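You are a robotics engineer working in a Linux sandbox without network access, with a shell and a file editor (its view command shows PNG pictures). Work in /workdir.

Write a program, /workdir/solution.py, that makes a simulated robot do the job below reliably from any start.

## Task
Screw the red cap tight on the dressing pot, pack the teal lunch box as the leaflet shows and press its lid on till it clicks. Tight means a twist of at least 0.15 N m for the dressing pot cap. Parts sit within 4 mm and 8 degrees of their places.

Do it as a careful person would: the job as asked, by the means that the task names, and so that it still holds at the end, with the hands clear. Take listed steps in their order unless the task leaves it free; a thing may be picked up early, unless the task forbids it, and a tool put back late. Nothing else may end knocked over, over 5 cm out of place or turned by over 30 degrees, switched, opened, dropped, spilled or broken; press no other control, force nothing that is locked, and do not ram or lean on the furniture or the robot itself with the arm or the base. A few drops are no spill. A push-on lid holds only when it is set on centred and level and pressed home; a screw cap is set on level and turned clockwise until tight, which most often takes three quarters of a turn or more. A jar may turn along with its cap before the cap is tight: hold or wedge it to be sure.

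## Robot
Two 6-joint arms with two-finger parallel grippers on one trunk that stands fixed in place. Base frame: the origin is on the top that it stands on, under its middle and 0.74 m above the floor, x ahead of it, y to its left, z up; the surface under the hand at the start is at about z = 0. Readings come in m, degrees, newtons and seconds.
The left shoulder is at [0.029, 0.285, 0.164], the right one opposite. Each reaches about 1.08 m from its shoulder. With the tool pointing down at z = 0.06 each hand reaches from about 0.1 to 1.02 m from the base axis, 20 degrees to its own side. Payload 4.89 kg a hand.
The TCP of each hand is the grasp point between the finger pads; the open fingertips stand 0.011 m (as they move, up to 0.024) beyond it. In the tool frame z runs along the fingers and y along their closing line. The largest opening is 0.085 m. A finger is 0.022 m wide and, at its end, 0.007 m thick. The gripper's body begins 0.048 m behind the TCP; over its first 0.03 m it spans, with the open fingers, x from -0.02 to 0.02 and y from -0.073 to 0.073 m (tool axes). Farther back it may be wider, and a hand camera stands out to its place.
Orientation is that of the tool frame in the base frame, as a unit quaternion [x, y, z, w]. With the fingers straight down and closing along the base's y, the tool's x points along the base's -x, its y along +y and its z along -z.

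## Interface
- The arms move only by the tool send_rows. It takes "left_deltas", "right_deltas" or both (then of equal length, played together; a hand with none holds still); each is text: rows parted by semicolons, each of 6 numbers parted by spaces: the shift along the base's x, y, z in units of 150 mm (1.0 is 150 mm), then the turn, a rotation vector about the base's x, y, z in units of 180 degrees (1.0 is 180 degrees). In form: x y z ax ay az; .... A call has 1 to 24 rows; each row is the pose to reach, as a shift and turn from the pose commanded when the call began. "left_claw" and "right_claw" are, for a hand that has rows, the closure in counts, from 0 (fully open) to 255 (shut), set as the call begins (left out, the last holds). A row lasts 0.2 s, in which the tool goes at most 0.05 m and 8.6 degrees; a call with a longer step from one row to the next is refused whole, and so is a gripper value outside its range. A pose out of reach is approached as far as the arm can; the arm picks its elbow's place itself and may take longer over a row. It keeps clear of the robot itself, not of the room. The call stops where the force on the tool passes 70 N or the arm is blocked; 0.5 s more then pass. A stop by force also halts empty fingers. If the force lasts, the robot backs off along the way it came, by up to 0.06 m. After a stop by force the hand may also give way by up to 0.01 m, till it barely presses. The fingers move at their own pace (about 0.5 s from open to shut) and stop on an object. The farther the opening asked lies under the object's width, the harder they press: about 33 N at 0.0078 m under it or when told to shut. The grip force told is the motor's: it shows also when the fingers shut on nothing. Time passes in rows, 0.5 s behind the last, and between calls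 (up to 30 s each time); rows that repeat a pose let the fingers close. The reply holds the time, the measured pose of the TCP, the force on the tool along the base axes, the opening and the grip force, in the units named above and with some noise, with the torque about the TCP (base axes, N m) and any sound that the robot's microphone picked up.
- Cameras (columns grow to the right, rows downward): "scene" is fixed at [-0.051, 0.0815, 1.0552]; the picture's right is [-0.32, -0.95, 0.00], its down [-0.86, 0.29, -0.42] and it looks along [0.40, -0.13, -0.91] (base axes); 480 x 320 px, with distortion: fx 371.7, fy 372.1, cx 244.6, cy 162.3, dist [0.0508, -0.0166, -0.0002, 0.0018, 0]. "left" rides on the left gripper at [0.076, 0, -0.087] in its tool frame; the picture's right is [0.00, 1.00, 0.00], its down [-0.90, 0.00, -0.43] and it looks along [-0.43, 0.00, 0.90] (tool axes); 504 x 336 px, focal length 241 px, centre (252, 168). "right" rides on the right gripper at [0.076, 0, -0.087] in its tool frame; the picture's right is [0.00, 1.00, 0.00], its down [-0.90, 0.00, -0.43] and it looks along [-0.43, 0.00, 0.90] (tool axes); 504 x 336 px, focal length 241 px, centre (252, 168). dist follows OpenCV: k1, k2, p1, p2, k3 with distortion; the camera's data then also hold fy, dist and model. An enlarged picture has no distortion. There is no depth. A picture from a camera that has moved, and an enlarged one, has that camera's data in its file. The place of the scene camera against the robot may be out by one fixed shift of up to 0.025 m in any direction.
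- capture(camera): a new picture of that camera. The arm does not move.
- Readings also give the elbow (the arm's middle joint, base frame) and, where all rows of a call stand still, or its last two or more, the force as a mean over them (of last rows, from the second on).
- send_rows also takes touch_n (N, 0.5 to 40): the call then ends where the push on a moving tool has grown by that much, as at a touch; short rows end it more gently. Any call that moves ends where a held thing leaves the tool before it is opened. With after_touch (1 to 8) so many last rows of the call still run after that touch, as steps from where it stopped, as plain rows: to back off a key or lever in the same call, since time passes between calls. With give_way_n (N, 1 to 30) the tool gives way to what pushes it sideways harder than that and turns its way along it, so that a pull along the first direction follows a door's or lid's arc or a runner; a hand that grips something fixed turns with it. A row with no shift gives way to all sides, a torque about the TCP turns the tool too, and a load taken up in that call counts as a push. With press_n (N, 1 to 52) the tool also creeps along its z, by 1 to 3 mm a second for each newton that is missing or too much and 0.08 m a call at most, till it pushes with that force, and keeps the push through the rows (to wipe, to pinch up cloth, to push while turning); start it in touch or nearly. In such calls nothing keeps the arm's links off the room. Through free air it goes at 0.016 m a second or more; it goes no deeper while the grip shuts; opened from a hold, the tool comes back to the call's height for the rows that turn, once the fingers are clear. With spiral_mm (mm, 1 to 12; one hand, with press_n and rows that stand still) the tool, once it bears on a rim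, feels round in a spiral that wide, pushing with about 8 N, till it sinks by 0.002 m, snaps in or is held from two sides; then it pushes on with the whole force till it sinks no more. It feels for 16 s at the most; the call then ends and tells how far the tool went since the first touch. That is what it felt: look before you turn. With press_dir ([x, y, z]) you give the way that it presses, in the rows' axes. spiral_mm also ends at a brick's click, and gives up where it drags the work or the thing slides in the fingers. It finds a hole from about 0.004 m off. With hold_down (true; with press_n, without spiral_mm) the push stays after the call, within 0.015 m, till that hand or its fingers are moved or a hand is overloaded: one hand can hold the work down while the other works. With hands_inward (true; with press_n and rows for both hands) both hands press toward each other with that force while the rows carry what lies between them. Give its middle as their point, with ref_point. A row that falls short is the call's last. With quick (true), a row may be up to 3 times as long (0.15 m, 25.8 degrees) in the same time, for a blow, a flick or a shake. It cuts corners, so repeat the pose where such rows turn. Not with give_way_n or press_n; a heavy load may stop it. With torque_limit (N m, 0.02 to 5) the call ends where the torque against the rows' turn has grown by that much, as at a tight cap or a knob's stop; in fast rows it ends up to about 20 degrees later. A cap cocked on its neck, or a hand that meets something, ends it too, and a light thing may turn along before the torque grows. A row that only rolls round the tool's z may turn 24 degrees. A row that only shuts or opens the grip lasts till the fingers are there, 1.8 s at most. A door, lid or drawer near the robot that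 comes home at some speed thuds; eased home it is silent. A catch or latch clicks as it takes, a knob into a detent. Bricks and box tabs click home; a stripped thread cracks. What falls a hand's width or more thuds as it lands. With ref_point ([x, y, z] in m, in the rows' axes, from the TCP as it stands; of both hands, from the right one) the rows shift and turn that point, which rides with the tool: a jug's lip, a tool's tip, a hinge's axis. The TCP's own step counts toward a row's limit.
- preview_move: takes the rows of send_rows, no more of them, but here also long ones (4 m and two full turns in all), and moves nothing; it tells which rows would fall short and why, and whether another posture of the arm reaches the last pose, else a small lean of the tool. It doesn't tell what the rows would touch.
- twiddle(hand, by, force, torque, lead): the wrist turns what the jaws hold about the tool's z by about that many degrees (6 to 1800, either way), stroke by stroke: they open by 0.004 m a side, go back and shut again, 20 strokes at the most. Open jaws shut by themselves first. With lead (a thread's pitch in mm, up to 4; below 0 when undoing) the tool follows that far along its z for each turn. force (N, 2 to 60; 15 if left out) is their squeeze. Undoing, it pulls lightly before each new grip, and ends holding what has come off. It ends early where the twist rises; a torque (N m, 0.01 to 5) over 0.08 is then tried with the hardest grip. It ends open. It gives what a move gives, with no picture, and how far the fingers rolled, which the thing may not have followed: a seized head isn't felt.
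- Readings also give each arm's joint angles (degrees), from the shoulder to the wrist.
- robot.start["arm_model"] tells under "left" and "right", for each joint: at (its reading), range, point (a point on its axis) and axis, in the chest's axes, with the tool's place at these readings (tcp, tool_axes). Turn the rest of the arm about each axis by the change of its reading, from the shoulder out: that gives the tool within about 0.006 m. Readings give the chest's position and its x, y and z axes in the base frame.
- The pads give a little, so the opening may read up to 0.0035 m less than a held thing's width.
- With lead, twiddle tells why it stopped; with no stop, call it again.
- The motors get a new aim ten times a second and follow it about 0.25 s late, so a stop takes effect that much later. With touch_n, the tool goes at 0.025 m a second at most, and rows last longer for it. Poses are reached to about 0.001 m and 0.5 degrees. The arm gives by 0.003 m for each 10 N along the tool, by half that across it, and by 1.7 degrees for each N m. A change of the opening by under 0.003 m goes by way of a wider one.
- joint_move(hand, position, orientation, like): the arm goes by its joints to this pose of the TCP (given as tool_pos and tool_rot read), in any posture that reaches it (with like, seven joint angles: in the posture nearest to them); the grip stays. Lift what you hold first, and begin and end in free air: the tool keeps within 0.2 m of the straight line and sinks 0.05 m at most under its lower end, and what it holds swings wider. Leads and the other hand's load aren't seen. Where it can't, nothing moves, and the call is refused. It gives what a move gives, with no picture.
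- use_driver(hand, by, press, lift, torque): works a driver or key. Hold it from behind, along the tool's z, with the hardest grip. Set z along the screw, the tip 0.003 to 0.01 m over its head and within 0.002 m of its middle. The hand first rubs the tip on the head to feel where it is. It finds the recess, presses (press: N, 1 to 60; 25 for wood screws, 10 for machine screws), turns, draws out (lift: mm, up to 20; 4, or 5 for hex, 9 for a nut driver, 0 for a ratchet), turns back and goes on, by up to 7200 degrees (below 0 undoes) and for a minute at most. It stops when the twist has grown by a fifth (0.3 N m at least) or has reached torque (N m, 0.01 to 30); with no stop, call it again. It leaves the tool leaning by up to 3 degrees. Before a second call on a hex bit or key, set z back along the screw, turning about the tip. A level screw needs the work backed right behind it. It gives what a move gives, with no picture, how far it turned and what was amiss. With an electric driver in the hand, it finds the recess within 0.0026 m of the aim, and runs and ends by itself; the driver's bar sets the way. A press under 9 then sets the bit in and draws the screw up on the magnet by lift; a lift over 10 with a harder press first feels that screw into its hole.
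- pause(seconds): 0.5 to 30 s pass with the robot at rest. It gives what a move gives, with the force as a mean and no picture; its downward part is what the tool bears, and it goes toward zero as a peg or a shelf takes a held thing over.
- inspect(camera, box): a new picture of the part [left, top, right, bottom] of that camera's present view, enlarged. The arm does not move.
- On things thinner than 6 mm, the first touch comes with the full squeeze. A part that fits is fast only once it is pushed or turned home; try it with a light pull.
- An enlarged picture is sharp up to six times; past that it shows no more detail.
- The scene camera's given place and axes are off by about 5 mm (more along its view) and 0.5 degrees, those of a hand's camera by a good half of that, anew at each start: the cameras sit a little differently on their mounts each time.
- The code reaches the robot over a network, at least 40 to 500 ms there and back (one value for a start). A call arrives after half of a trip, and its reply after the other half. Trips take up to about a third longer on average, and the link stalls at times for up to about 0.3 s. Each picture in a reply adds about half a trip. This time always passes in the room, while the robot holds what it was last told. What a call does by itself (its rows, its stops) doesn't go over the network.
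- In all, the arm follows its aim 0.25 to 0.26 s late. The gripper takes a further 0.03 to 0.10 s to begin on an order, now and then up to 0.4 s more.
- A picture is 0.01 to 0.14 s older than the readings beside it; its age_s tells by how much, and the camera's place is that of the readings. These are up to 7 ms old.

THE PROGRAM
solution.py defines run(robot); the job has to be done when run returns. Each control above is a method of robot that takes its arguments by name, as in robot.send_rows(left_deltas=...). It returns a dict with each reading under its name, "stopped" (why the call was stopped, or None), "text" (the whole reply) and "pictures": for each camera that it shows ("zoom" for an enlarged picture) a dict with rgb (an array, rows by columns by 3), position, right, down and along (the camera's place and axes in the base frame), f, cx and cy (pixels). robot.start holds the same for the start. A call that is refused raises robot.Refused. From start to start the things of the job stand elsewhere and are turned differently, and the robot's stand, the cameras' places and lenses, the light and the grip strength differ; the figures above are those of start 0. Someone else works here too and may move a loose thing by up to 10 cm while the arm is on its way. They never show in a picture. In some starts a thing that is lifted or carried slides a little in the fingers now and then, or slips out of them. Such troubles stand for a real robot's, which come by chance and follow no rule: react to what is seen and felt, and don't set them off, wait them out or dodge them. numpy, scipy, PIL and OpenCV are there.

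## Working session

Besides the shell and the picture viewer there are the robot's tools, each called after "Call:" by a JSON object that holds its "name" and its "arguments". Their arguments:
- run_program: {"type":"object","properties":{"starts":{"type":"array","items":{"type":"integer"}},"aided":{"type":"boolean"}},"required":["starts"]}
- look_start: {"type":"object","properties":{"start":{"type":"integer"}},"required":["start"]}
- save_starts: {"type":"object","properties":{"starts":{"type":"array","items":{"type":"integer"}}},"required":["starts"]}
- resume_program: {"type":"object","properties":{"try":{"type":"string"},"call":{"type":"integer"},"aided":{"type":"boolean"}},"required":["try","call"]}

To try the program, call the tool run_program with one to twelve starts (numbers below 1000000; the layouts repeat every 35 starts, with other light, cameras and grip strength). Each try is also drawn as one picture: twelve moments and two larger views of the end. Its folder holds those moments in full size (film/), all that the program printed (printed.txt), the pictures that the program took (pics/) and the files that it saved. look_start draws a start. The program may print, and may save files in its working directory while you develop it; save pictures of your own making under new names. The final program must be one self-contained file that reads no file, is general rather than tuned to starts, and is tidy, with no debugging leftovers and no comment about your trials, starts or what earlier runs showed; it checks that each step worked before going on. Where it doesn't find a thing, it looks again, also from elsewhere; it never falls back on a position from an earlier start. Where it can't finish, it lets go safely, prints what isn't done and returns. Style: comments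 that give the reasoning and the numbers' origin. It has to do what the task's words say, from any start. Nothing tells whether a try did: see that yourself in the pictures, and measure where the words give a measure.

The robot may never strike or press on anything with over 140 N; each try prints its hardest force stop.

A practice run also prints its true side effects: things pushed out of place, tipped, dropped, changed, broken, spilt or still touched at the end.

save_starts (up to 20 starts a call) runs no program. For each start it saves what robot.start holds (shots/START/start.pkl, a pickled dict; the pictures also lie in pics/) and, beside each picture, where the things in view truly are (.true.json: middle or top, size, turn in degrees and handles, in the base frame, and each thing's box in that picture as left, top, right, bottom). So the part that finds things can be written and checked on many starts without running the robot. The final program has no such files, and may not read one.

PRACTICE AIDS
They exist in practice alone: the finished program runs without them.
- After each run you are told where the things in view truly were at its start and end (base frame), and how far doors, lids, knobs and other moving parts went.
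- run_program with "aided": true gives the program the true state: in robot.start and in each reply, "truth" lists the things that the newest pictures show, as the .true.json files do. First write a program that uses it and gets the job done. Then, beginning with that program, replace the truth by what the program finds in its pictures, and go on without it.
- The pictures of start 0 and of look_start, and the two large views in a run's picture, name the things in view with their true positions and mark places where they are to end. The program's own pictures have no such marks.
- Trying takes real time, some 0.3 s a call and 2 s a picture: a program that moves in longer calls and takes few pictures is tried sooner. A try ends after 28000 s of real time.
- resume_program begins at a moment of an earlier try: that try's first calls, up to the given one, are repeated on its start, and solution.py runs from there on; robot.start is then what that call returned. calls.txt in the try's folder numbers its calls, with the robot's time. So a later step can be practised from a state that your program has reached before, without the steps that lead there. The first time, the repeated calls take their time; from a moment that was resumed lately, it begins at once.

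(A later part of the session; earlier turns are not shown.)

```bash
cd /workdir; cat src/80_cap.py src/90_job.py; cat dbg.py
```

```text
# ---------------------------------------------------------------------------------------------
# The cap

THREAD_START = 0.051    # height of the cap's lower edge where it sits on the first thread
PITCH = 0.003
RUN_DOWN = 540          # degrees; the 4 mm down to the seat take 480
WAITING = 0.09          # how far back the holding hand waits
TIGHT = 0.30            # N m: twice what is asked, and well above the sensor's noise of 0.03
TIGHT_ENOUGH = 0.19     # what must still be read when the turn has stopped


def turned_about(axis, tool, angle):
    """A tool pose turned anticlockwise about the z axis of another pose."""
    return axis @ turn(Z * angle) @ inverse(axis) @ tool


def cap_grasp(pot, yaw=0):
    return pot @ turn(Z * yaw) @ pinch_pose(CAPPED_POT.pinches[0])


def find_stroke(hand, pot):
    """The longest clear clockwise stroke over the standing pot: (first yaw, degrees), or None."""
    yaws = np.arange(0, 360, 10)
    tools = np.array([cap_grasp(shift(pot[:3, 3]), yaw) for yaw in yaws])
    body, things = hand.air(tools, 0.06, (POT, CAP), 0)
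    air = np.min([body, things - 0.003, hand.air(shift(Z * 0.06) @ tools, 0.06)[0]], 0)
    for steps in range(16, 7, -2):
        least = np.min([np.roll(air, k) for k in range(-1, steps + 2)], 0)
        if least.max() > 0:
            return yaws[least.argmax()], 10 * steps
    return None


def stand_pot(cell):
    """Get the pot to stand flat where a hand can turn over it.  Returns that hand and its stroke."""
    for _ in range(4):
        pot = cell.table.poses[POT]
        for hand in sorted(cell.hands.values(), key=lambda hand: np.linalg.norm(hand.foot - pot[:3, 3])):
            if tilt_of(pot) < 2.5 and pot[2, 3] < 2 * BOARD_TOP and (stroke := find_stroke(hand, pot)):
                return hand, stroke
        relocate(cell, POT, pot[:3, 3])
    raise Trouble('the pot does not come to stand where it can be capped')


def screw_cap_on(cell):
    """Set the cap on the standing pot and run it down.  Ends with the capped pot in a hand."""
    cell.locate(POT)
    hand, (yaw, stroke) = stand_pot(cell)
    pot = shift(cell.table.poses[POT][:3, 3]) @ turn(Z * yaw)
    fetch(cell, CAP, lambda plan: plan.hand is hand and (0, pot), pot[:3, 3])
    hand.go(pot @ shift(Z * 0.105) @ inverse(hand.load_pose), then=[cap_grasp(pot, -a) for a in range(0, stroke + 1, 40)])
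    measure_load(hand)
    fit = confirm(POT, [hand.picture(POT.around(pot, 0.012))], pot)
    if fit.share < 0.5:
        raise Trouble('the pot has moved')
    pot = shift(fit.pose[:3, 3]) @ turn(Z * yaw)
    hand.load_pose = squared(hand.load_pose)
    seated = pot @ shift(Z * THREAD_START) @ inverse(hand.load_pose)
    hand.settle(shift(Z * 0.012) @ seated)
    if not hand.feel(shift(-Z * 0.012) @ seated):        # that far, as the cap may slide in the fingers
        raise Trouble('the pot is not under the cap')

    # The thread takes at the first touch, so from here on the two count as one thing.
    cap, hand.load = hand.load_pose, None
    del cell.table.poses[POT]
    cell.table.poses[CAPPED_POT] = pot
    if hand.pose[2, 3] > seated[2, 3] + 0.004:      # on the rim it stands 5 mm higher
        hand.send([hand.pose] * 4, press_n=10, spiral_mm=3)
        hand.ease(10)
    pot[:2, 3] = (hand.pose @ cap)[:2, 3]
    # Pressed on the table, the pot stays put against the light friction of the thread.
    for done in range(0, RUN_DOWN, stroke):
        if done:
            hand.set_opening(0.056)
            hand.follow([shift(Z * max(0, THREAD_START - CAP_SEAT - PITCH * done / 360)) @ cap_grasp(pot)])
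            hand.grasp(CAP.size[0])
        rows = [turned_about(pot, hand.pose, -angle) for angle in np.linspace(0, min(stroke, RUN_DOWN - done), 22)]
        hand.send([hand.pose] * 2 + rows, press_n=12)
        hand.ease(12)
    hand.set_opening(0.056)
    hand.follow([cap_grasp(pot, -stroke / 2)])
    hand.grasp(CAP.size[0])
    hand.take(CAPPED_POT, pot)
    hand.withdraw()
    return hand


def side_grasp(pot, lean):
    """The tool's pose for holding the pot's body from the side, well under the cap."""
    return pot @ pointing_down([0, 0, 0.016], 0 if lean > 0 else 180, lean) @ shift(Z * (0.012 - fingertip(POT.size[0])))


def bring_hands_together(cell, hand):
    """Hold the pot that hangs in the hand up in the air, with the other hand open and level before
    it, on the side that faces away from this hand's camera.  Returns that hand's lean."""
    x, y, _ = cell.table.leaflet_foot
    options = [(shift([px, py, height]) @ turn(Z * yaw), lean)
               for px in x - np.array([0.06, 0.12, 0.18]) for py in y + np.arange(-0.3, 0.31, 0.1)
               for height, lean in ((0.125, -90), (0.16, -90), (0.19, 90)) for yaw in range(0, 360, 20)]
    pots = np.array([pot for pot, _ in options])
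    tops = np.array([pots @ turn(Z * angle) @ inverse(hand.load_pose) for angle in (0, 30, -30)])
    sides = np.array([[side_grasp(*option) @ shift(-Z * back) for option in options] for back in (WAITING, 0)])
    body, things = np.min([hand.air(top) for top in tops] + [hand.other.air(side, 0.07) for side in sides], 0)
    over_box = block_gap(np.insert(pots[:, None, :3, 3] * [1, 1, 0], 3, 0, axis=2), cell.table.poses[BOX], BOX.size / 2)
    costs = (cell.whim(len(pots)) + 40 * pots[:, 2, 3] - 100 * np.minimum(body, 0.04) - 30 * np.minimum(over_box, 0.1)
             + 5 * np.linalg.norm(pots[:, :3, 3] - hand.pose[:3, 3], axis=1))

    def roomy(k):
        arms = [np.concatenate(solve_arm(h.side, poses[:, k])[2:], 1) for h, poses in ((hand, tops), (hand.other, sides))]
        return body[k] > 0.005 and things[k] > WAY_MARGIN and ball_gap(arms[0], arms[1].reshape(-1, 4)).min() > 0.06

    hand.other.set_opening(0.07)
    for k in itertools.islice(filter(roomy, np.argsort(costs)), 6):
        with suppress(NoWay):
            hand.other.go(sides[0, k])
            hand.go(tops[0, k], other_stays=True)
            return options[k][1]
    raise Trouble('the hands find no room to meet')


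def read_twist(hand):
    """The torque about the upright at the hand, as the mean of a few readings at rest."""
    twists = []
    for _ in range(3):
        hand.cell.reading = hand.cell.robot.pause(seconds=0.5)
        twists.append(hand.read('wrist_torque')[2])
    return np.mean(twists)


def tighten_cap(cell, hand):
    """Twist the cap tight while the other hand holds the pot; on the table the pot would turn along."""
    holder = hand.other
    hand.load_pose = squared(hand.load_pose)
    lean = bring_hands_together(cell, hand)
    with suppress(Trouble):     # unmeasured, the open fingers still have play enough
        measure_load(hand, [holder.picture(CAPPED_POT.around(hand.pose @ hand.load_pose, 0.015))])
    pot = hand.pose @ squared(hand.load_pose)
    hold = side_grasp(pot, lean)
    hand.follow([turned_about(pot, hand.pose, 30)])
    start, idle = hand.pose, read_twist(hand)
    try:
        holder.settle(hold @ shift(-Z * 0.05))
        if holder.feel(hold):
            raise Trouble('the holding hand did not get round the pot')
        holder.settle(hold)
        holder.grasp(POT.size[0])
        for _ in range(14):
            stroke = [turned_about(pot, hand.pose, -2.5 * (k + 1)) for k in range(24)]
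            if hand.send(stroke, torque_limit=TIGHT) and abs(read_twist(hand) - idle) > TIGHT_ENOUGH:
                break
            hand.set_opening(0.056)
            hand.follow([start])
            hand.grasp(CAP.size[0])
        else:
            raise Trouble('the cap does not come tight')
    finally:
        if hand.load and holder.opening < 0.02:     # the thread had not taken, and only the cap came up
            hand.load, hand.load_pose = CAP, hand.load_pose @ shift(Z * CAP_SEAT)
        holder.set_opening(0.07)
        holder.follow([hold @ shift(-Z * WAITING)], step=0.02)
    cell.cap_is_tight = True
    set_aside(cell, hand)


def find_cap(cell):
    """Find the cap, on the pot or off it.  Returns whether it is on."""
    poses = cell.table.poses
    if CAPPED_POT not in poses:
        with suppress(Trouble):
            cap = cell.locate(CAP)
            if POT not in poses or gap(cap, poses[POT] @ shift(Z * CAP_SEAT))[0] > 0.015:
                return False
        poses[CAPPED_POT] = poses.pop(POT, poses[CAP])
        del poses[CAP]
    try:
        cell.locate(CAPPED_POT)
    except Trouble:
        poses[POT] = poses[CAP] = poses.pop(CAPPED_POT)
        raise
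    return True


def cap_pot(cell):
    if cell.cap_is_tight:
        return
    if find_cap(cell):
        hand = fetch(cell, CAPPED_POT, lambda plan: (0, None), cell.table.poses[CAPPED_POT][:3, 3]).hand
    else:
        hand = screw_cap_on(cell)
    tighten_cap(cell, hand)


# ---------------------------------------------------------------------------------------------
# Packing the box

FINGER_PLAY = 0.005     # how far the fingers open to let go in the box


def lowest_clear(table, tool, opening):
    """The cells have no room for the fingers.  This is the tool's pose raised till they clear the
    walls and what is packed; the part slides the rest of the way."""
    tools = np.array([shift(Z * rise) @ tool for rise in np.arange(0, 0.04, 0.001)])
    loose = table.poses.keys() - table.packed - {BOX}
    clear = table.thing_gap(place_balls(tools, gripper_balls(opening + FINGER_PLAY)), loose, 0) > 0.0012
    return tools[np.argmax(clear) if clear.any() else -1]


def fetch_for_box(cell, part, leans):
    """Take a part by a grasp with which it can go to its place.  Returns the hand, and the
    part's place in the box's frame."""
    table, box = cell.table, cell.table.poses[BOX]
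    places = [box @ shift(PLACES[part]) @ turn(Z * yaw) for yaw in range(0, 360, 360 // (part.turns or 4))]

    def goal_for(plan):
        goals = np.array([lowest_clear(table, place @ plan.grasp, plan.width) @ inverse(plan.grasp) for place in places])
        return choose_goal(plan.hand, plan.grasp, goals, 600 * goals[:, 2, 3] + cell.whim(len(goals)))

    plan = fetch(cell, part, goal_for, box[:3, 3], leans)
    return plan.hand, shift(PLACES[part]) @ turn(Z * yaw_of(inverse(box) @ plan.goal))


def sight_box(hand):
    """The box's pose from right above it, or None if it does not seem to be where it was."""
    box = hand.cell.table.poses[BOX]
    view = hand.picture(BOX.around(box))
    # Its height is left a little free: that takes up what is left of the camera's error.
    spread = spreads(0.003, 0.003, 0.0015, 0.002, 0.002, 2)
    fit = confirm(BOX, [view], box, spread)
    # From so near its ends hardly show, so try whether it fits better when pushed lengthwise.
    for slide in np.arange(-0.102, 0.11, 0.012):
        pushed = confirm(BOX, [view], box @ shift(X * slide), spread)
        if pushed.share > fit.share and pushed.hits > fit.hits + 2 and gap(pushed.pose, fit.pose)[0] > 0.006:
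            return None
    return shift(Z * (box - fit.pose)[2, 3]) @ fit.pose if fit.share > 0.5 else None


def put_in(cell, part):
    """Fetch a part and let it into its cell."""
    table, just_found = cell.table, False
    hand, place = fetch_for_box(cell, part, leans=(0, -15, 15, -30, 30))
    for _ in range(5):
        hand.go(hand.raised(table.poses[BOX] @ place @ inverse(hand.load_pose)))
        measure_load(hand)
        if (box := sight_box(hand)) is not None:
            table.note(BOX, box)
        elif not just_found:
            before = table.poses[BOX]
            just_found = gap(cell.locate(BOX), before)[0] < 0.003
            continue
        if not part.turns:
            hand.load_pose = squared(hand.load_pose)
        seated = table.poses[BOX] @ place @ inverse(hand.load_pose)
        tool = lowest_clear(table, seated, hand.opening)
        hand.settle(shift(Z * (CLUTTER + 0.006 - PLACES[part][2])) @ seated)
        if not hand.feel(tool) and part in FLAT_PARTS:      # these hang free till they drop
            hand.settle(tool)
        if hand.pose[2, 3] < tool[2, 3] + 0.004:
            release(hand, FINGER_PLAY)
            table.poses[part] = table.poses[BOX] @ place
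            return
        hand.withdraw()
        just_found = False
    raise Trouble(f'the {part.name} does not go into its cell')


def touch_top(cell, part, points):
    """Set the shut fingers of a hand lightly on a part in the box, at the first of some points
    that it has to be able to reach.  Returns the hand."""
    options = []
    for hand, yaw, lean in itertools.product(cell.hands.values(), range(0, 360, 90), (0, -15, 15)):
        tools = np.array([pointing_down(point, yaw_of(cell.table.poses[BOX]) + yaw, lean) @ shift(-Z * fingertip(0)) for point in points])
        body, things = hand.air(np.concatenate([tools, above(tools, 0)]), 0, (part,), 0)
        if body.min() > 0:
            options.append((hand.effort(tools[0]) + abs(lean) - 8000 * min(things.min(), 0.004) + cell.whim(), hand, tools[0]))
    if not options:
        raise Trouble(f'no hand can reach the {part.name}')
    _, hand, tool = min(options, key=lambda option: option[0])
    hand.set_opening(0)
    hand.go(above(tool[None], 0)[0], then=[tool])
    hand.feel(shift(-Z * 0.008) @ tool, 3)
    return hand


def lies_low(cell, part):
    """Feel whether a part lies on its seat; caught on a kerb or a stop, its middle is 4 mm higher."""
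    top = apply(cell.table.place_of(part), Z * part.size[2])
    hand = touch_top(cell, part, [top])
    height = apply(hand.pose, Z * fingertip(0))[2] - 0.011 * np.sin(np.radians(tilt_of(hand.pose)))
    hand.withdraw()
    return -0.003 < height - top[2] < 0.002


def coax(cell, part):
    """Draw a part that is caught in its cell to its place, under a light press of the fingertips:
    by its middle or, if it lies askew, by the end that is further off.  A small circle at the
    end takes up the error of measuring."""
    pose, place = cell.table.poses[part], cell.table.place_of(part)
    handles = [Z * part.size[2] + X * part.size[0] * share for share in (0, -0.3, 0.3)]
    offsets = (apply(place, handles) - apply(pose, handles)) * [1, 1, 0]
    k = np.argmax(np.linalg.norm(offsets, axis=1) + [0.002, 0, 0])
    hand = touch_top(cell, part, [apply(pose, handles[k]), apply(place, handles[k])])
    there = shift(offsets[k]) @ turned_about(shift(hand.pose[:3, 3]), hand.pose, yaw_of(inverse(pose) @ place))
    circle = [shift(apply(turn(Z * angle), X * 0.002)) @ there for angle in range(0, 361, 45)]
    hand.send([blend(hand.pose, there, share) for share in np.linspace(0, 1, 13)] + circle + [there], press_n=4)
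    hand.ease(4)
    hand.withdraw()


def misfit(table, part, pose):
    """How far a part is from its place in the box: (distance, angle)."""
    place = table.place_of(part, pose)
    return np.linalg.norm(apply(pose, part.middle) - apply(place, part.middle)), gap(pose, place)[1]


def sits_right(table, part, pose):
    """Within 4 mm and 8 degrees is asked; the rest is left for the error of measuring."""
    distance, angle = misfit(table, part, pose)
    return distance < 0.0034 and angle < 6


def seen_in_place(cell, fit):
    """Whether a look into the box, or failing that a closer one, shows a part in its place."""
    return fit.share > 0.5 and sits_right(cell.table, fit.part, fit.pose) or sits_right(cell.table, fit.part, cell.locate(fit.part))


def is_packed(cell, part):
    """The ice brick shows badly in the box's shade, but lies low only between its kerbs."""
    fit, = cell.look_into_box([part])
    return (part is ICE or seen_in_place(cell, fit)) and (part not in FLAT_PARTS or lies_low(cell, part))


def pack(cell, part):
    table = cell.table
    table.packed.discard(part)
    if cell.setbacks:
        cell.locate(BOX)
    pose = cell.locate(part)
    distance, angle = misfit(table, part, pose)
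    if not table.over_box(pose) or angle > 45 or tilt_of(pose) > 20 or distance > 0.008 and find_grasps(cell, part):
        put_in(cell, part)
    elif cell.setbacks > 1 or not sits_right(table, part, pose):
        coax(cell, part)
    if not is_packed(cell, part):
        raise Trouble(f'the {part.name} does not sit in its place')
    table.packed.add(part)


def check_packing(cell):
    """A last look at what lies on top, before the lid hides it."""
    if cell.setbacks:
        cell.locate(BOX)
    for fit in cell.look_into_box(CONTENTS[1:]):
        if not seen_in_place(cell, fit):
            pack(cell, fit.part)


def seat_lid(hand, seated):
    """Lower the lid over the box's rim.  Centred, it first bears 3 mm above its seat; on the rim
    10 mm, and 6 mm if only one side has gone down."""
    for _ in range(6):
        hand.settle(shift(Z * 0.013) @ seated)
        if not hand.feel(shift(-Z * 0.01) @ seated):
            raise Trouble('the box is not under the lid')
        if hand.pose[2, 3] > seated[2, 3] + 0.0045:
            hand.send([hand.pose] * 4, press_n=10, spiral_mm=4)
        if hand.pose[2, 3] < seated[2, 3] + 0.0045:
            return
        seated = shift((hand.pose - seated)[:3, 3] * [1, 1, 0]) @ seated
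    raise Trouble('the lid does not go over the rim')


def press_lid_on(cell):
    table = cell.table
    if cell.setbacks:
        if table.over_box(cell.locate(LID), 0.06) and apply(table.poses[LID], LID.corners)[:, 2].max() > CLUTTER:
            relocate(cell, LID, table.poses[LID][:3, 3])
        check_packing(cell)
    cell.locate(LID)
    hand, place = fetch_for_box(cell, LID, leans=(0,))
    hand.go(hand.raised(table.poses[BOX] @ place @ inverse(hand.load_pose)))
    measure_load(hand)
    cell.sounds.clear()
    seat_lid(hand, table.poses[BOX] @ place @ inverse(hand.load_pose))
    # It snaps at about 20 N.  The push goes well past that, so that it is home all round.
    for force in (15, 25, 35, 48):
        hand.send([hand.pose] * 6, press_n=force)
        clicked = any('snap' in sound or 'click' in sound for sound in cell.sounds)
        if clicked and force >= 35:
            break
    hand.ease(force)
    if not clicked:
        raise Trouble('the lid does not click')
    table.packed.add(LID)
    release(hand, 0.014)


def close_box(cell):
    if LID not in cell.table.packed:
        press_lid_on(cell)
    fit, = cell.look_into_box([LID])
    if fit.share < 0.5 or not sits_right(cell.table, LID, fit.pose):
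        raise Trouble('the lid has clicked, but is not seen to sit square on the box')


# ---------------------------------------------------------------------------------------------
# The job

def recover(cell):
    """Get the hands empty and up out of the clutter."""
    for hand in cell.hands.values():
        if not hand.load:
            if hand.read('grip_force') > 3:
                hand.set_opening(hand.opening + 0.012)
            hand.withdraw()
    for hand in cell.hands.values():
        if hand.load:
            set_aside(cell, hand)


def persist(cell, step, *arguments):
    """Try a step till it works.  Returns whether it did."""
    for cell.setbacks in range(8):
        try:
            recover(cell)
            step(cell, *arguments)
            return True
        except Trouble as trouble:
            print(f'Setback: {trouble}.')
    return False


def run(robot):
    cell = Cell(robot)
    steps = [('find the parts', Cell.explore), ('screw the cap tight', cap_pot)]
    steps += [(f'pack the {part.name}', pack, part) for part in CONTENTS]
    steps += [('check the packing', check_packing), ('press the lid on', close_box)]
    while steps and persist(cell, *steps[0][1:]):
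        steps.pop(0)
    persist(cell, recover)
    print('Not done: ' + ', '.join(step[0] for step in steps) + '.' if steps else 'The lunch box is packed and shut.')


# ---- development harness (never part of the final file)
import time as _time, pickle as _pickle, traceback as _tb
np.set_printoptions(linewidth=200,suppress=True)
_N={BOX:'teal lunch box',ICE:'ice brick',SALAD:'salad tub',CHICKPEAS:'chickpea tub',POT:'dressing pot',FORK:'lunch fork',CAP:'dressing pot cap',LID:'lunch box lid',CAPPED_POT:'dressing pot'}
_T={}; _S={'calls':0,'pics':0,'cell':None}; _LOG=open('log.txt','w')
def log(*a):
    c=_S['cell']; print(f"[{_S['calls']:3d} p{_S['pics']:3d} t{c.reading['time']:.0f}]",*a,file=_LOG); _LOG.flush()
_print=print
def print(*a,**k):
    if 'file' not in k: log('PRINT',*a)
    _print(*a,**k)
class _Spy:
    def __init__(s,r): s.r=r; s.Refused=r.Refused; s.start=r.start
    def __getattr__(s,k):
        def f(**kw):
            r=getattr(s.r,k)(**kw); _S['calls']+=1; _S['pics']+=len(r.get('pictures') or {})
            for t in r.get('truth',[]): _T[t['name']]=t
            x=[l for l in r['text'].split('\n') if l.startswith('heard')]
            o={k:v for k,v in kw.items() if not k.endswith('deltas')}
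            if k=='send_rows' and (x or r.get('stopped') and 'touch_n' not in o or {'press_n','torque_limit'}&set(o)):
                d='left' if 'left_deltas' in kw else 'right'
                log('    ',d[0],o,(np.array(r[d+'_tool_pos'])*1000).round(1),'j6',r[d+'_joint angles'][-1],'F',r[d+'_ft_force'],'T',r[d+'_wrist_torque'],r[d+'_opening'],(r.get('stopped') or '').replace('the force on the tool changed by as much as was asked; the commanded pose now lies','TOUCH')[11:90],x)
            return r
        return f
def _err(part,pose):
    t=_T.get(_N.get(part))
    if not t: return f'{(apply(pose,part.middle)*1000).round(0)} tilt {tilt_of(pose):.1f} yaw {yaw_of(pose):.0f}'
    mid=apply(pose,POT.middle if part is CAPPED_POT else part.middle); per=360/part.turns if part.turns else 1e-9
    return f"at {(mid*1000).round(0)} err {((mid-t['centre'])*1000).round(1)} tilt {tilt_of(pose):.1f}/{t['tilt']} dyaw {(yaw_of(pose)-t['yaw']+per/2)%per-per/2:.1f}"
def _wrap(owner,name,after=None,before=None):
    g=globals(); f=getattr(owner,name) if owner else g[name]
    def w(*a,**k):
        if before: log(name,before(*a,**k))
        r=f(*a,**k)
        if after: log(name,after(r,*a,**k))
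        return r
    setattr(owner,name,w) if owner else g.__setitem__(name,w)
_FI=Fit.__init__
def _fi(s,part,views,*a,**k):
    _FI(s,part,views,*a,**k); _S['fit']=s; _S.setdefault('fits',[]).append(s)
Fit.__init__=_fi
def _f(f): return 'none' if f is None else f"{f.part.name} {_err(f.part,f.pose)} sh {f.shares.round(2)} n {f.tried} doubt {f.doubt[:3].max()*1000:.1f}"
_wrap(Cell,'calibrate',lambda r,c,h:f"{h.side} {_err(BOX,c.table.poses[BOX])} {[round(float(f.share),2) for f in _S['fits'][-2:]]} mount {(h.mount[:3,3]*1000).round(1)} {turn_between(np.eye(4),h.mount).round(2)}")
_wrap(Cell,'examine',lambda r,c,p,x:_f(r))
_wrap(Cell,'overview',before=lambda c:'')
_wrap(Cell,'look_into_box',lambda r,c,p:' | '.join(_f(f)+f' misfit {np.round(np.array(misfit(c.table,f.part,f.pose))*[1000,1],1)}' for f in r))
_wrap(None,'pick',lambda r,c,p:f"grip {p.hand.grip} {p.hand.read('grip_force')}",lambda c,p:f"{p.part.name} {p.hand.side} cost {p.cost:.1f} lean {180-tilt_of(p.grasp):.0f} open {p.opening:.3f} tool yaw {yaw_of(p.pose@p.grasp@turn(Y*180)):.0f} goal {None if p.goal is None else p.goal[:3,3].round(3)}")
_ml=measure_load
def measure_load(h,views=()):
    b=h.load_pose.copy(); _S['fits']=[]
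    try: _ml(h,views)
    finally: log('in hand',h.load.name,_err(h.load,h.pose@h.load_pose),'moved',((apply(h.load_pose,h.load.middle)-apply(b,h.load.middle))*1000).round(1),turn_between(b,h.load_pose).round(1),'sh',[round(float(f.share),2) for f in _S['fits']],_S['fits'][0].tried)
_wrap(None,'sight_box',lambda r,h:'None' if r is None else _err(BOX,r))
_wrap(None,'coax',before=lambda c,p:f'{p.name} {_err(p,c.table.poses[p])} {(inverse(c.table.place_of(p))@c.table.poses[p])[:3,3].round(4)}')
_wrap(None,'touch_top',lambda h,c,p,q:f"{h.side} lean {180-tilt_of(h.pose):.0f} high {1000*(apply(h.pose,Z*fingertip(0))[2]-apply(c.table.place_of(p),Z*p.size[2])[2]):.1f}")
_wrap(None,'read_twist',lambda r,h:round(r,2))
_wrap(None,'release',before=lambda h,p:f'{h.load.name} {((inverse(h.cell.table.poses[BOX])@h.pose@h.load_pose)[:3,3]-PLACES.get(h.load,0)).round(4)*1000 if p<0.01 or h.load is LID else 0}')
_wrap(Hand,'feel',lambda r,h,g,f=4:f"{r} off {((h.pose[:3,3]-g[:3,3])*1000).round(1)} {turn_between(g,h.pose).round(1)}"+(f" last fit {_f(_S['fit'])}" if _S['fit'].part not in(h.load,BOX) and f==5 else ''))
_wrap(None,'relocate',before=lambda c,p,n:p.name)
_wrap(None,'set_aside',before=lambda c,h:h.load.name)
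_wrap(None,'bring_hands_together',lambda r,c,h:f'{h.pose[:3,3].round(3)} yaw {yaw_of(h.pose):.0f} lean {r}')
_wrap(None,'stand_pot',lambda r,c:f'{r[0].side} {r[1]}')
_fo=Hand.follow
def _follow(self,way,*a,**k):
    try: _fo(self,way,*a,**k)
    except NoWay as e:
        log('FELL',self.side,self.pose[:3,3].round(3),way[-1][:3,3].round(3),self.read('joint angles'),np.round(self.air(self.pose[None]),3).ravel(),ball_gap(self.balls(self.pose[None]),self.other.balls(self.other.pose[None])).round(3),[l for l in self.cell.reading['text'].split('\n') if not l.startswith(('left_','right_','chest'))]); raise
Hand.follow=_follow
_CI=Cell.__init__
def _ci(s,r): _CI(s,r); _S['cell']=s
Cell.__init__=_ci
_run=run
def run(robot):
    t0=_time.time(); c0=_time.process_time()
    try: _run(_Spy(robot))
    except Exception:
        log(_tb.format_exc()); raise
    finally: _print(f"real {_time.time()-t0:.0f} cpu {_time.process_time()-c0:.0f} calls {_S['calls']} pics {_S['pics']}")
_VI=View.__init__; _VS=[]
def _vi(s,hand,picture=None):
    _VI(s,hand,picture)
    if picture is not None:
        import inspect as _i
        st=[f for f in _i.stack(0)[1:7] if f.function not in('w','picture','<listcomp>','_vi')]; L=st[0].frame.f_locals
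        part=L.get('part') or (L.get('parts') or [None])[0]
        s.id=len(_VS); part=part or (L.get('fit') and L['fit'].part)
        _VS.append(dict(id=s.id,call=_S['calls'],tag=st[0].function,part=part.name if part else None,side=hand.side,png=cv2.imencode('.png',picture['rgb'])[1],gains=hand.gains,stated=s.stated,focal=s.focal,centre=s.centre,links=s.links.astype(np.float32),things={p.name:t.copy() for p,t in s.things.items()},truth={k:dict(v) for k,v in _T.items()},pose=hand.pose,opening=hand.opening,load=hand.load and hand.load.name))
View.__init__=_vi
_run2=run
def run(robot):
    try: _run2(robot)
    finally: _pickle.dump(dict(views=_VS,mounts={s:h.mount for s,h in _S['cell'].hands.items()}),open('views.pkl','wb'))
```

```bash
cd /workdir; renice -n 19 -p 6707; sh mk.sh; wc -l solution.py final.py; cat mk.sh lg.sh sh.sh
```

```text
1984 final.py
  2078 solution.py
  1984 final.py
  4062 total
cat src/*.py > final.py; cat final.py dbg.py "$@" > solution.py; python -c "
import ast;ast.parse(open('solution.py').read())"; python -m pyflakes final.py 2>/dev/null; wc -l final.py
# lg.sh run from to
sed -n "$2,$3p" runs/$1/log.txt | sed -E 's/^\[ *([0-9]+) p *([0-9]+) t[0-9]+\]/\1\/\2/; s/ +/ /g; s/\[ /[/g; s/ \]/]/g; s/\. / /g; s/\.\]/]/g; s/ doubt [0-9.]+//g; s/ dyaw -?0\.0//; s/examine /ex /; s/dressing //; s/lunch //' | cut -c1-${4:-190}
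sed -E 's/^\[ *([0-9]+) p *([0-9]+) t[0-9]+\]/\1\/\2/; s/ +/ /g; s/\[ /[/g; s/ \]/]/g; s/\. / /g; s/\.\]/]/g; s/ doubt [0-9.]+//g; s/ mount.*//; s/ cost [-0-9.]+//; s/ goal.*//; s/dressing //; s/lunch //; s/ dyaw -?0\.0//; s/examine /ex /; s/ n \[[0-9 ]*\]//; s/PRINT Setback: /! /'| cut -c1-${1:-140}
bash: renice: command not found
```

Call:
{"name": "run_program", "arguments": {"starts": [6,7,8,11,12,15,16,17], "aided": true}}

```text
start 6: the program ran to its end; ended at 713 s after 419 calls; force stops 0; side effects: none; picture: runs/025_start6/film.png
truly, at the start (base frame, m): teal lunch box middle [0.344, 0.002, 0.033], turned -87.0 degrees; ice brick middle [0.231, 0.185, 0.016], turned -69.0 degrees; salad tub middle [0.438, 0.327, 0.028], turned -172.0 degrees; chickpea tub middle [0.175, 0.03, 0.028], turned 32.0 degrees; dressing pot middle [0.211, -0.279, 0.033], turned 143.0 degrees; lunch fork middle [0.332, 0.269, 0.02], turned -85.0 degrees; dressing pot cap middle [0.242, -0.37, 0.015], turned 158.0 degrees; lunch box lid middle [0.418, -0.342, 0.026], turned 83.0 degrees; lunch box leaflet middle [0.606, 0.0, 0.133], turned -90.0 degrees; white lunch box board middle [0.356, 0.271, 0.008], turned -85.0 degrees
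truly, at the end (base frame, m): teal lunch box middle [0.346, 0.0, 0.033], turned -87.0 degrees; salad tub middle [0.329, 0.031, 0.04], turned -88.0 degrees; chickpea tub middle [0.31, -0.068, 0.032], turned -87.0 degrees; dressing pot middle [0.361, -0.065, 0.032], turned 79.0 degrees; lunch fork middle [0.398, 0.003, 0.05], turned -88.0 degrees; dressing pot cap middle [0.361, -0.065, 0.058], turned 119.0 degrees; lunch box lid middle [0.346, 0.0, 0.074], turned 93.0 degrees; lunch box leaflet middle [0.606, 0.0, 0.133], turned -90.0 degrees; grey lunch box board middle [0.356, -0.265, 0.004], turned -90.0 degrees; white lunch box board middle [0.356, 0.271, 0.008], turned -85.0 degrees
The lunch box is packed and shut.
real 1199 cpu 73 calls 419 pics 123

start 7: the program ran to its end; ended at 895 s after 511 calls; force stops 0; side effects: none; picture: runs/025_start7/film.png
truly, at the start (base frame, m): teal lunch box middle [0.28, -0.067, 0.033], turned -87.0 degrees; ice brick middle [0.11, 0.086, 0.014], turned 172.0 degrees; salad tub middle [0.396, 0.216, 0.027], turned -69.0 degrees; chickpea tub middle [0.208, -0.495, 0.032], turned 111.0 degrees; dressing pot middle [0.244, -0.287, 0.036], turned 41.0 degrees; dressing pot cap middle [0.036, -0.19, 0.007], turned 29.0 degrees; lunch box lid middle [0.404, -0.331, 0.026], turned 82.0 degrees; lunch box leaflet middle [0.609, -0.062, 0.133], turned -90.0 degrees; grey lunch box board middle [0.356, -0.365, 0.004], turned -90.0 degrees
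truly, at the end (base frame, m): teal lunch box middle [0.283, -0.067, 0.033], turned -87.0 degrees; salad tub middle [0.267, -0.036, 0.04], turned 93.0 degrees; chickpea tub middle [0.245, -0.135, 0.032], turned -87.0 degrees; dressing pot middle [0.298, -0.133, 0.032], turned 147.0 degrees; lunch fork middle [0.334, -0.063, 0.05], turned -87.0 degrees; dressing pot cap middle [0.298, -0.133, 0.058], turned 128.0 degrees; lunch box lid middle [0.283, -0.067, 0.074], turned 93.0 degrees; grey lunch box board middle [0.356, -0.365, 0.004], turned -90.0 degrees; white lunch box board middle [0.257, 0.167, 0.008], turned -91.0 degrees; lunch box leaflet middle [0.609, -0.062, 0.133], turned -90.0 degrees
Setback: the fingers shut to 0 mm instead of 4 mm.
Setback: the chickpea tub slipped out of the fingers.
Setback: the fork does not sit in its place.
Setback: no hand can take the fork where it lies.
The lunch box is packed and shut.
real 1492 cpu 112 calls 511 pics 157

start 8: the program ran to its end; ended at 679 s after 403 calls; force stops 0; side effects: none; picture: runs/025_start8/film.png
truly, at the start (base frame, m): teal lunch box middle [0.217, 0.039, 0.033], turned -179.0 degrees; ice brick middle [0.216, 0.336, 0.015], turned 110.0 degrees; salad tub middle [0.456, 0.34, 0.028], turned -169.0 degrees; chickpea tub middle [0.401, -0.044, 0.028], turned 50.0 degrees; dressing pot middle [0.115, -0.083, 0.028], turned 13.0 degrees; lunch fork middle [0.332, 0.25, 0.02], turned -90.0 degrees; dressing pot cap middle [0.204, -0.293, 0.012], turned 11.0 degrees; lunch box lid middle [0.388, -0.302, 0.026], turned -92.0 degrees; lunch box leaflet middle [0.6, -0.04, 0.133], turned -89.0 degrees; grey lunch box board middle [0.348, -0.301, 0.004], turned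 -92.0 degrees; white lunch box board middle [0.356, 0.25, 0.008], turned -90.0 degrees
truly, at the end (base frame, m): teal lunch box middle [0.218, 0.039, 0.033], turned -179.0 degrees; salad tub middle [0.25, 0.054, 0.04], turned 2.0 degrees; chickpea tub middle [0.152, 0.078, 0.032], turned 1.0 degrees; dressing pot middle [0.152, 0.026, 0.032], turned 153.0 degrees; lunch fork middle [0.221, -0.011, 0.05], turned -179.0 degrees; dressing pot cap middle [0.152, 0.026, 0.058], turned -9.0 degrees; lunch box lid middle [0.218, 0.039, 0.074], turned -179.0 degrees; white lunch box board middle [0.356, 0.25, 0.008], turned -90.0 degrees; lunch box leaflet middle [0.6, -0.04, 0.133], turned -89.0 degrees; grey lunch box board middle [0.348, -0.301, 0.004], turned -92.0 degrees
The lunch box is packed and shut.
real 1135 cpu 67 calls 403 pics 117

start 11: the program ran to its end; ended at 718 s after 456 calls; force stops 0; side effects: none; picture: runs/025_start11/film.png
truly, at the start (base frame, m): teal lunch box middle [0.378, -0.007, 0.033], turned 59.0 degrees; ice brick middle [0.113, 0.185, 0.012], turned -125.0 degrees; salad tub middle [0.418, 0.302, 0.028], turned 19.0 degrees; chickpea tub middle [0.129, -0.257, 0.028], turned 119.0 degrees; dressing pot middle [0.259, -0.431, 0.021], turned -2.0 degrees; lunch fork middle [0.273, 0.266, 0.02], turned -96.0 degrees; dressing pot cap middle [0.223, -0.158, 0.012], turned -167.0 degrees; lunch box lid middle [0.396, -0.265, 0.026], turned -90.0 degrees; lunch box leaflet middle [0.62, -0.022, 0.133], turned -90.0 degrees; white lunch box board middle [0.297, 0.263, 0.008], turned -96.0 degrees; grey lunch box board middle [0.356, -0.265, 0.004], turned -90.0 degrees
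truly, at the end (base frame, m): teal lunch box middle [0.379, -0.008, 0.033], turned 58.0 degrees; salad tub middle [0.374, -0.044, 0.04], turned -121.0 degrees; chickpea tub middle [0.448, 0.029, 0.032], turned -122.0 degrees; dressing pot middle [0.404, 0.054, 0.032], turned -98.0 degrees; lunch fork middle [0.334, 0.021, 0.05], turned 58.0 degrees; dressing pot cap middle [0.404, 0.054, 0.058], turned -7.0 degrees; lunch box lid middle [0.379, -0.008, 0.074], turned -121.0 degrees; lunch box leaflet middle [0.62, -0.022, 0.133], turned -90.0 degrees; grey lunch box board middle [0.356, -0.265, 0.004], turned -90.0 degrees; white lunch box board middle [0.297, 0.263, 0.008], turned -96.0 degrees
The lunch box is packed and shut.
real 1215 cpu 87 calls 456 pics 123

start 12: the program ran to its end; ended at 898 s after 429 calls; force stops 0; side effects: none; picture: runs/025_start12/film.png
truly, at the start (base frame, m): teal lunch box middle [0.384, -0.048, 0.033], turned 98.0 degrees; ice brick middle [0.229, 0.176, 0.016], turned 179.0 degrees; salad tub middle [0.406, 0.171, 0.028], turned 83.0 degrees; chickpea tub middle [0.191, -0.021, 0.028], turned -133.0 degrees; dressing pot middle [0.358, -0.477, 0.028], turned -178.0 degrees; lunch fork middle [0.325, 0.205, 0.02], turned -95.0 degrees; dressing pot cap middle [0.231, -0.361, 0.015], turned -67.0 degrees; lunch box lid middle [0.396, -0.315, 0.026], turned -90.0 degrees; lunch box leaflet middle [0.62, -0.053, 0.133], turned -89.0 degrees; grey lunch box board middle [0.356, -0.315, 0.004], turned -90.0 degrees; white lunch box board middle [0.349, 0.203, 0.008], turned -95.0 degrees
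truly, at the end (base frame, m): teal lunch box middle [0.384, -0.048, 0.033], turned 98.0 degrees; salad tub middle [0.403, -0.079, 0.04], turned 98.0 degrees; chickpea tub middle [0.414, 0.023, 0.032], turned 100.0 degrees; dressing pot middle [0.363, 0.016, 0.032], turned 117.0 degrees; lunch fork middle [0.334, -0.056, 0.05], turned 99.0 degrees; dressing pot cap middle [0.363, 0.016, 0.058], turned 67.0 degrees; lunch box lid middle [0.384, -0.048, 0.074], turned -81.0 degrees; lunch box leaflet middle [0.62, -0.053, 0.133], turned -89.0 degrees; grey lunch box board middle [0.356, -0.315, 0.004], turned -90.0 degrees; white lunch box board middle [0.349, 0.203, 0.008], turned -95.0 degrees
Setback: the pictures of the box do not agree.
Setback: the pictures of the box do not agree.
The lunch box is packed and shut.
real 1384 cpu 113 calls 429 pics 135

start 15: the program ran to its end; ended at 525 s after 287 calls; force stops 0; side effects: pressed on side table with the arm or base; picture: runs/025_start15/film.png
truly, at the start (base frame, m): teal lunch box middle [0.208, -0.101, 0.033], turned -3.0 degrees; ice brick middle [0.22, 0.241, 0.015], turned 26.0 degrees; salad tub middle [0.496, 0.209, 0.027], turned -120.0 degrees; chickpea tub middle [0.409, -0.09, 0.028], turned -105.0 degrees; dressing pot middle [0.334, -0.221, 0.032], turned 13.0 degrees; lunch fork middle [0.332, 0.15, 0.02], turned -90.0 degrees; dressing pot cap middle [0.143, -0.224, 0.007], turned 134.0 degrees; lunch box lid middle [0.407, -0.469, 0.026], turned 76.0 degrees; lunch box leaflet middle [0.606, -0.1, 0.133], turned -90.0 degrees; white lunch box board middle [0.356, 0.15, 0.008], turned -90.0 degrees; grey lunch box board middle [0.359, -0.361, 0.004], turned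 -89.0 degrees
truly, at the end (base frame, m): teal lunch box middle [0.208, -0.101, 0.033], turned -3.0 degrees; ice brick middle [0.22, 0.241, 0.015], turned 26.0 degrees; salad tub middle [0.496, 0.209, 0.027], turned -120.0 degrees; chickpea tub middle [0.409, -0.09, 0.028], turned -105.0 degrees; dressing pot middle [0.361, -0.019, 0.028], turned 76.0 degrees; lunch fork middle [0.332, 0.15, 0.02], turned -90.0 degrees; dressing pot cap middle [0.064, -0.228, 0.007], turned 131.0 degrees; lunch box lid middle [0.407, -0.469, 0.026], turned 76.0 degrees; grey lunch box board middle [0.359, -0.361, 0.004], turned -89.0 degrees
Setback: the dressing pot slipped out of the fingers.
Setback: no hand can take the dressing pot where it lies.
Setback: the dressing pot slipped out of the fingers.
Setback: the left hand did not get through: stopped in row 12 (left hand): the arm was blocked; the commanded pose is now the measured one.
Setback: the fingers shut to 0 mm instead of 44 mm.
Setback: the left hand did not get through: stopped in row 4 (left hand): the arm was blocked (upper arm on something outside); the commanded pose is now the measured one.
Setback: the left hand did not get through: stopped in row 11 (left hand): the arm was blocked; the commanded pose is now the measured one.
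Setback: the fingers met something on their way to the cap.
Not done: screw the cap tight, pack the ice brick, pack the salad tub, pack the capped dressing pot, pack the chickpea tub, pack the fork, check the packing, press the lid on.
real 865 cpu 112 calls 287 pics 122

start 16: the program ran to its end; ended at 1344 s after 752 calls; force stops 0; side effects: none; picture: runs/025_start16/film.png
truly, at the start (base frame, m): teal lunch box middle [0.373, -0.055, 0.033], turned -109.0 degrees; ice brick middle [0.177, 0.103, 0.013], turned -125.0 degrees; salad tub middle [0.446, 0.305, 0.027], turned 94.0 degrees; chickpea tub middle [0.147, -0.081, 0.028], turned -18.0 degrees; dressing pot middle [0.235, -0.36, 0.036], turned -32.0 degrees; lunch fork middle [0.292, 0.239, 0.02], turned -80.0 degrees; dressing pot cap middle [0.406, -0.488, 0.007], turned 83.0 degrees; lunch box lid middle [0.396, -0.315, 0.026], turned -90.0 degrees; lunch box leaflet middle [0.61, -0.053, 0.133], turned -92.0 degrees; grey lunch box board middle [0.356, -0.315, 0.004], turned -90.0 degrees
truly, at the end (base frame, m): teal lunch box middle [0.373, -0.055, 0.033], turned -109.0 degrees; ice brick middle [0.177, 0.103, 0.013], turned -125.0 degrees; salad tub middle [0.446, 0.305, 0.027], turned 94.0 degrees; chickpea tub middle [0.147, -0.081, 0.028], turned -18.0 degrees; lunch fork middle [0.292, 0.239, 0.02], turned -80.0 degrees; dressing pot cap middle [0.38, -0.527, 0.007], turned 119.0 degrees; lunch box lid middle [0.396, -0.315, 0.026], turned -90.0 degrees; white lunch box board middle [0.316, 0.243, 0.008], turned -80.0 degrees; grey lunch box board middle [0.356, -0.315, 0.004], turned -90.0 degrees; lunch box leaflet middle [0.61, -0.053, 0.133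], turned -92.0 degrees
Setback: the cap slipped out of the fingers.
Setback: the cap cannot be taken from its top.
Setback: the cap cannot be taken from its top.
Setback: the cap cannot be taken from its top.
Setback: the cap slipped out of the fingers.
Setback: the cap cannot be taken from its top.
Setback: the cap slipped out of the fingers.
Setback: the cap cannot be taken from its top.
Not done: screw the cap tight, pack the ice brick, pack the salad tub, pack the capped dressing pot, pack the chickpea tub, pack the fork, check the packing, press the lid on.
real 2154 cpu 223 calls 752 pics 235

start 17: the program ran to its end; ended at 827 s after 448 calls; force stops 0; side effects: none; picture: runs/025_start17/film.png
truly, at the start (base frame, m): teal lunch box middle [0.375, 0.114, 0.033], turned 131.0 degrees; ice brick middle [0.132, 0.077, 0.008], turned -26.0 degrees; salad tub middle [0.391, 0.443, 0.028], turned -140.0 degrees; chickpea tub middle [0.197, -0.072, 0.033], turned 41.0 degrees; dressing pot middle [0.176, -0.164, 0.021], turned -84.0 degrees; lunch fork middle [0.286, 0.37, 0.02], turned -92.0 degrees; dressing pot cap middle [0.244, -0.326, 0.007], turned 99.0 degrees; lunch box lid middle [0.396, -0.147, 0.026], turned -87.0 degrees; lunch box leaflet middle [0.609, 0.123, 0.133], turned -90.0 degrees; grey lunch box board middle [0.356, -0.149, 0.004], turned -87.0 degrees
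truly, at the end (base frame, m): teal lunch box middle [0.376, 0.115, 0.033], turned 131.0 degrees; salad tub middle [0.408, 0.101, 0.04], turned 132.0 degrees; chickpea tub middle [0.362, 0.193, 0.032], turned 131.0 degrees; dressing pot middle [0.323, 0.158, 0.032], turned -97.0 degrees; lunch fork middle [0.338, 0.08, 0.05], turned 131.0 degrees; dressing pot cap middle [0.323, 0.158, 0.058], turned 17.0 degrees; lunch box lid middle [0.376, 0.115, 0.074], turned -49.0 degrees; grey lunch box board middle [0.356, -0.149, 0.004], turned -87.0 degrees; lunch box leaflet middle [0.609, 0.123, 0.133], turned -90.0 degrees; white lunch box board middle [0.31, 0.37, 0.008], turned -92.0 degrees
The lunch box is packed and shut.
real 1359 cpu 79 calls 448 pics 123
```

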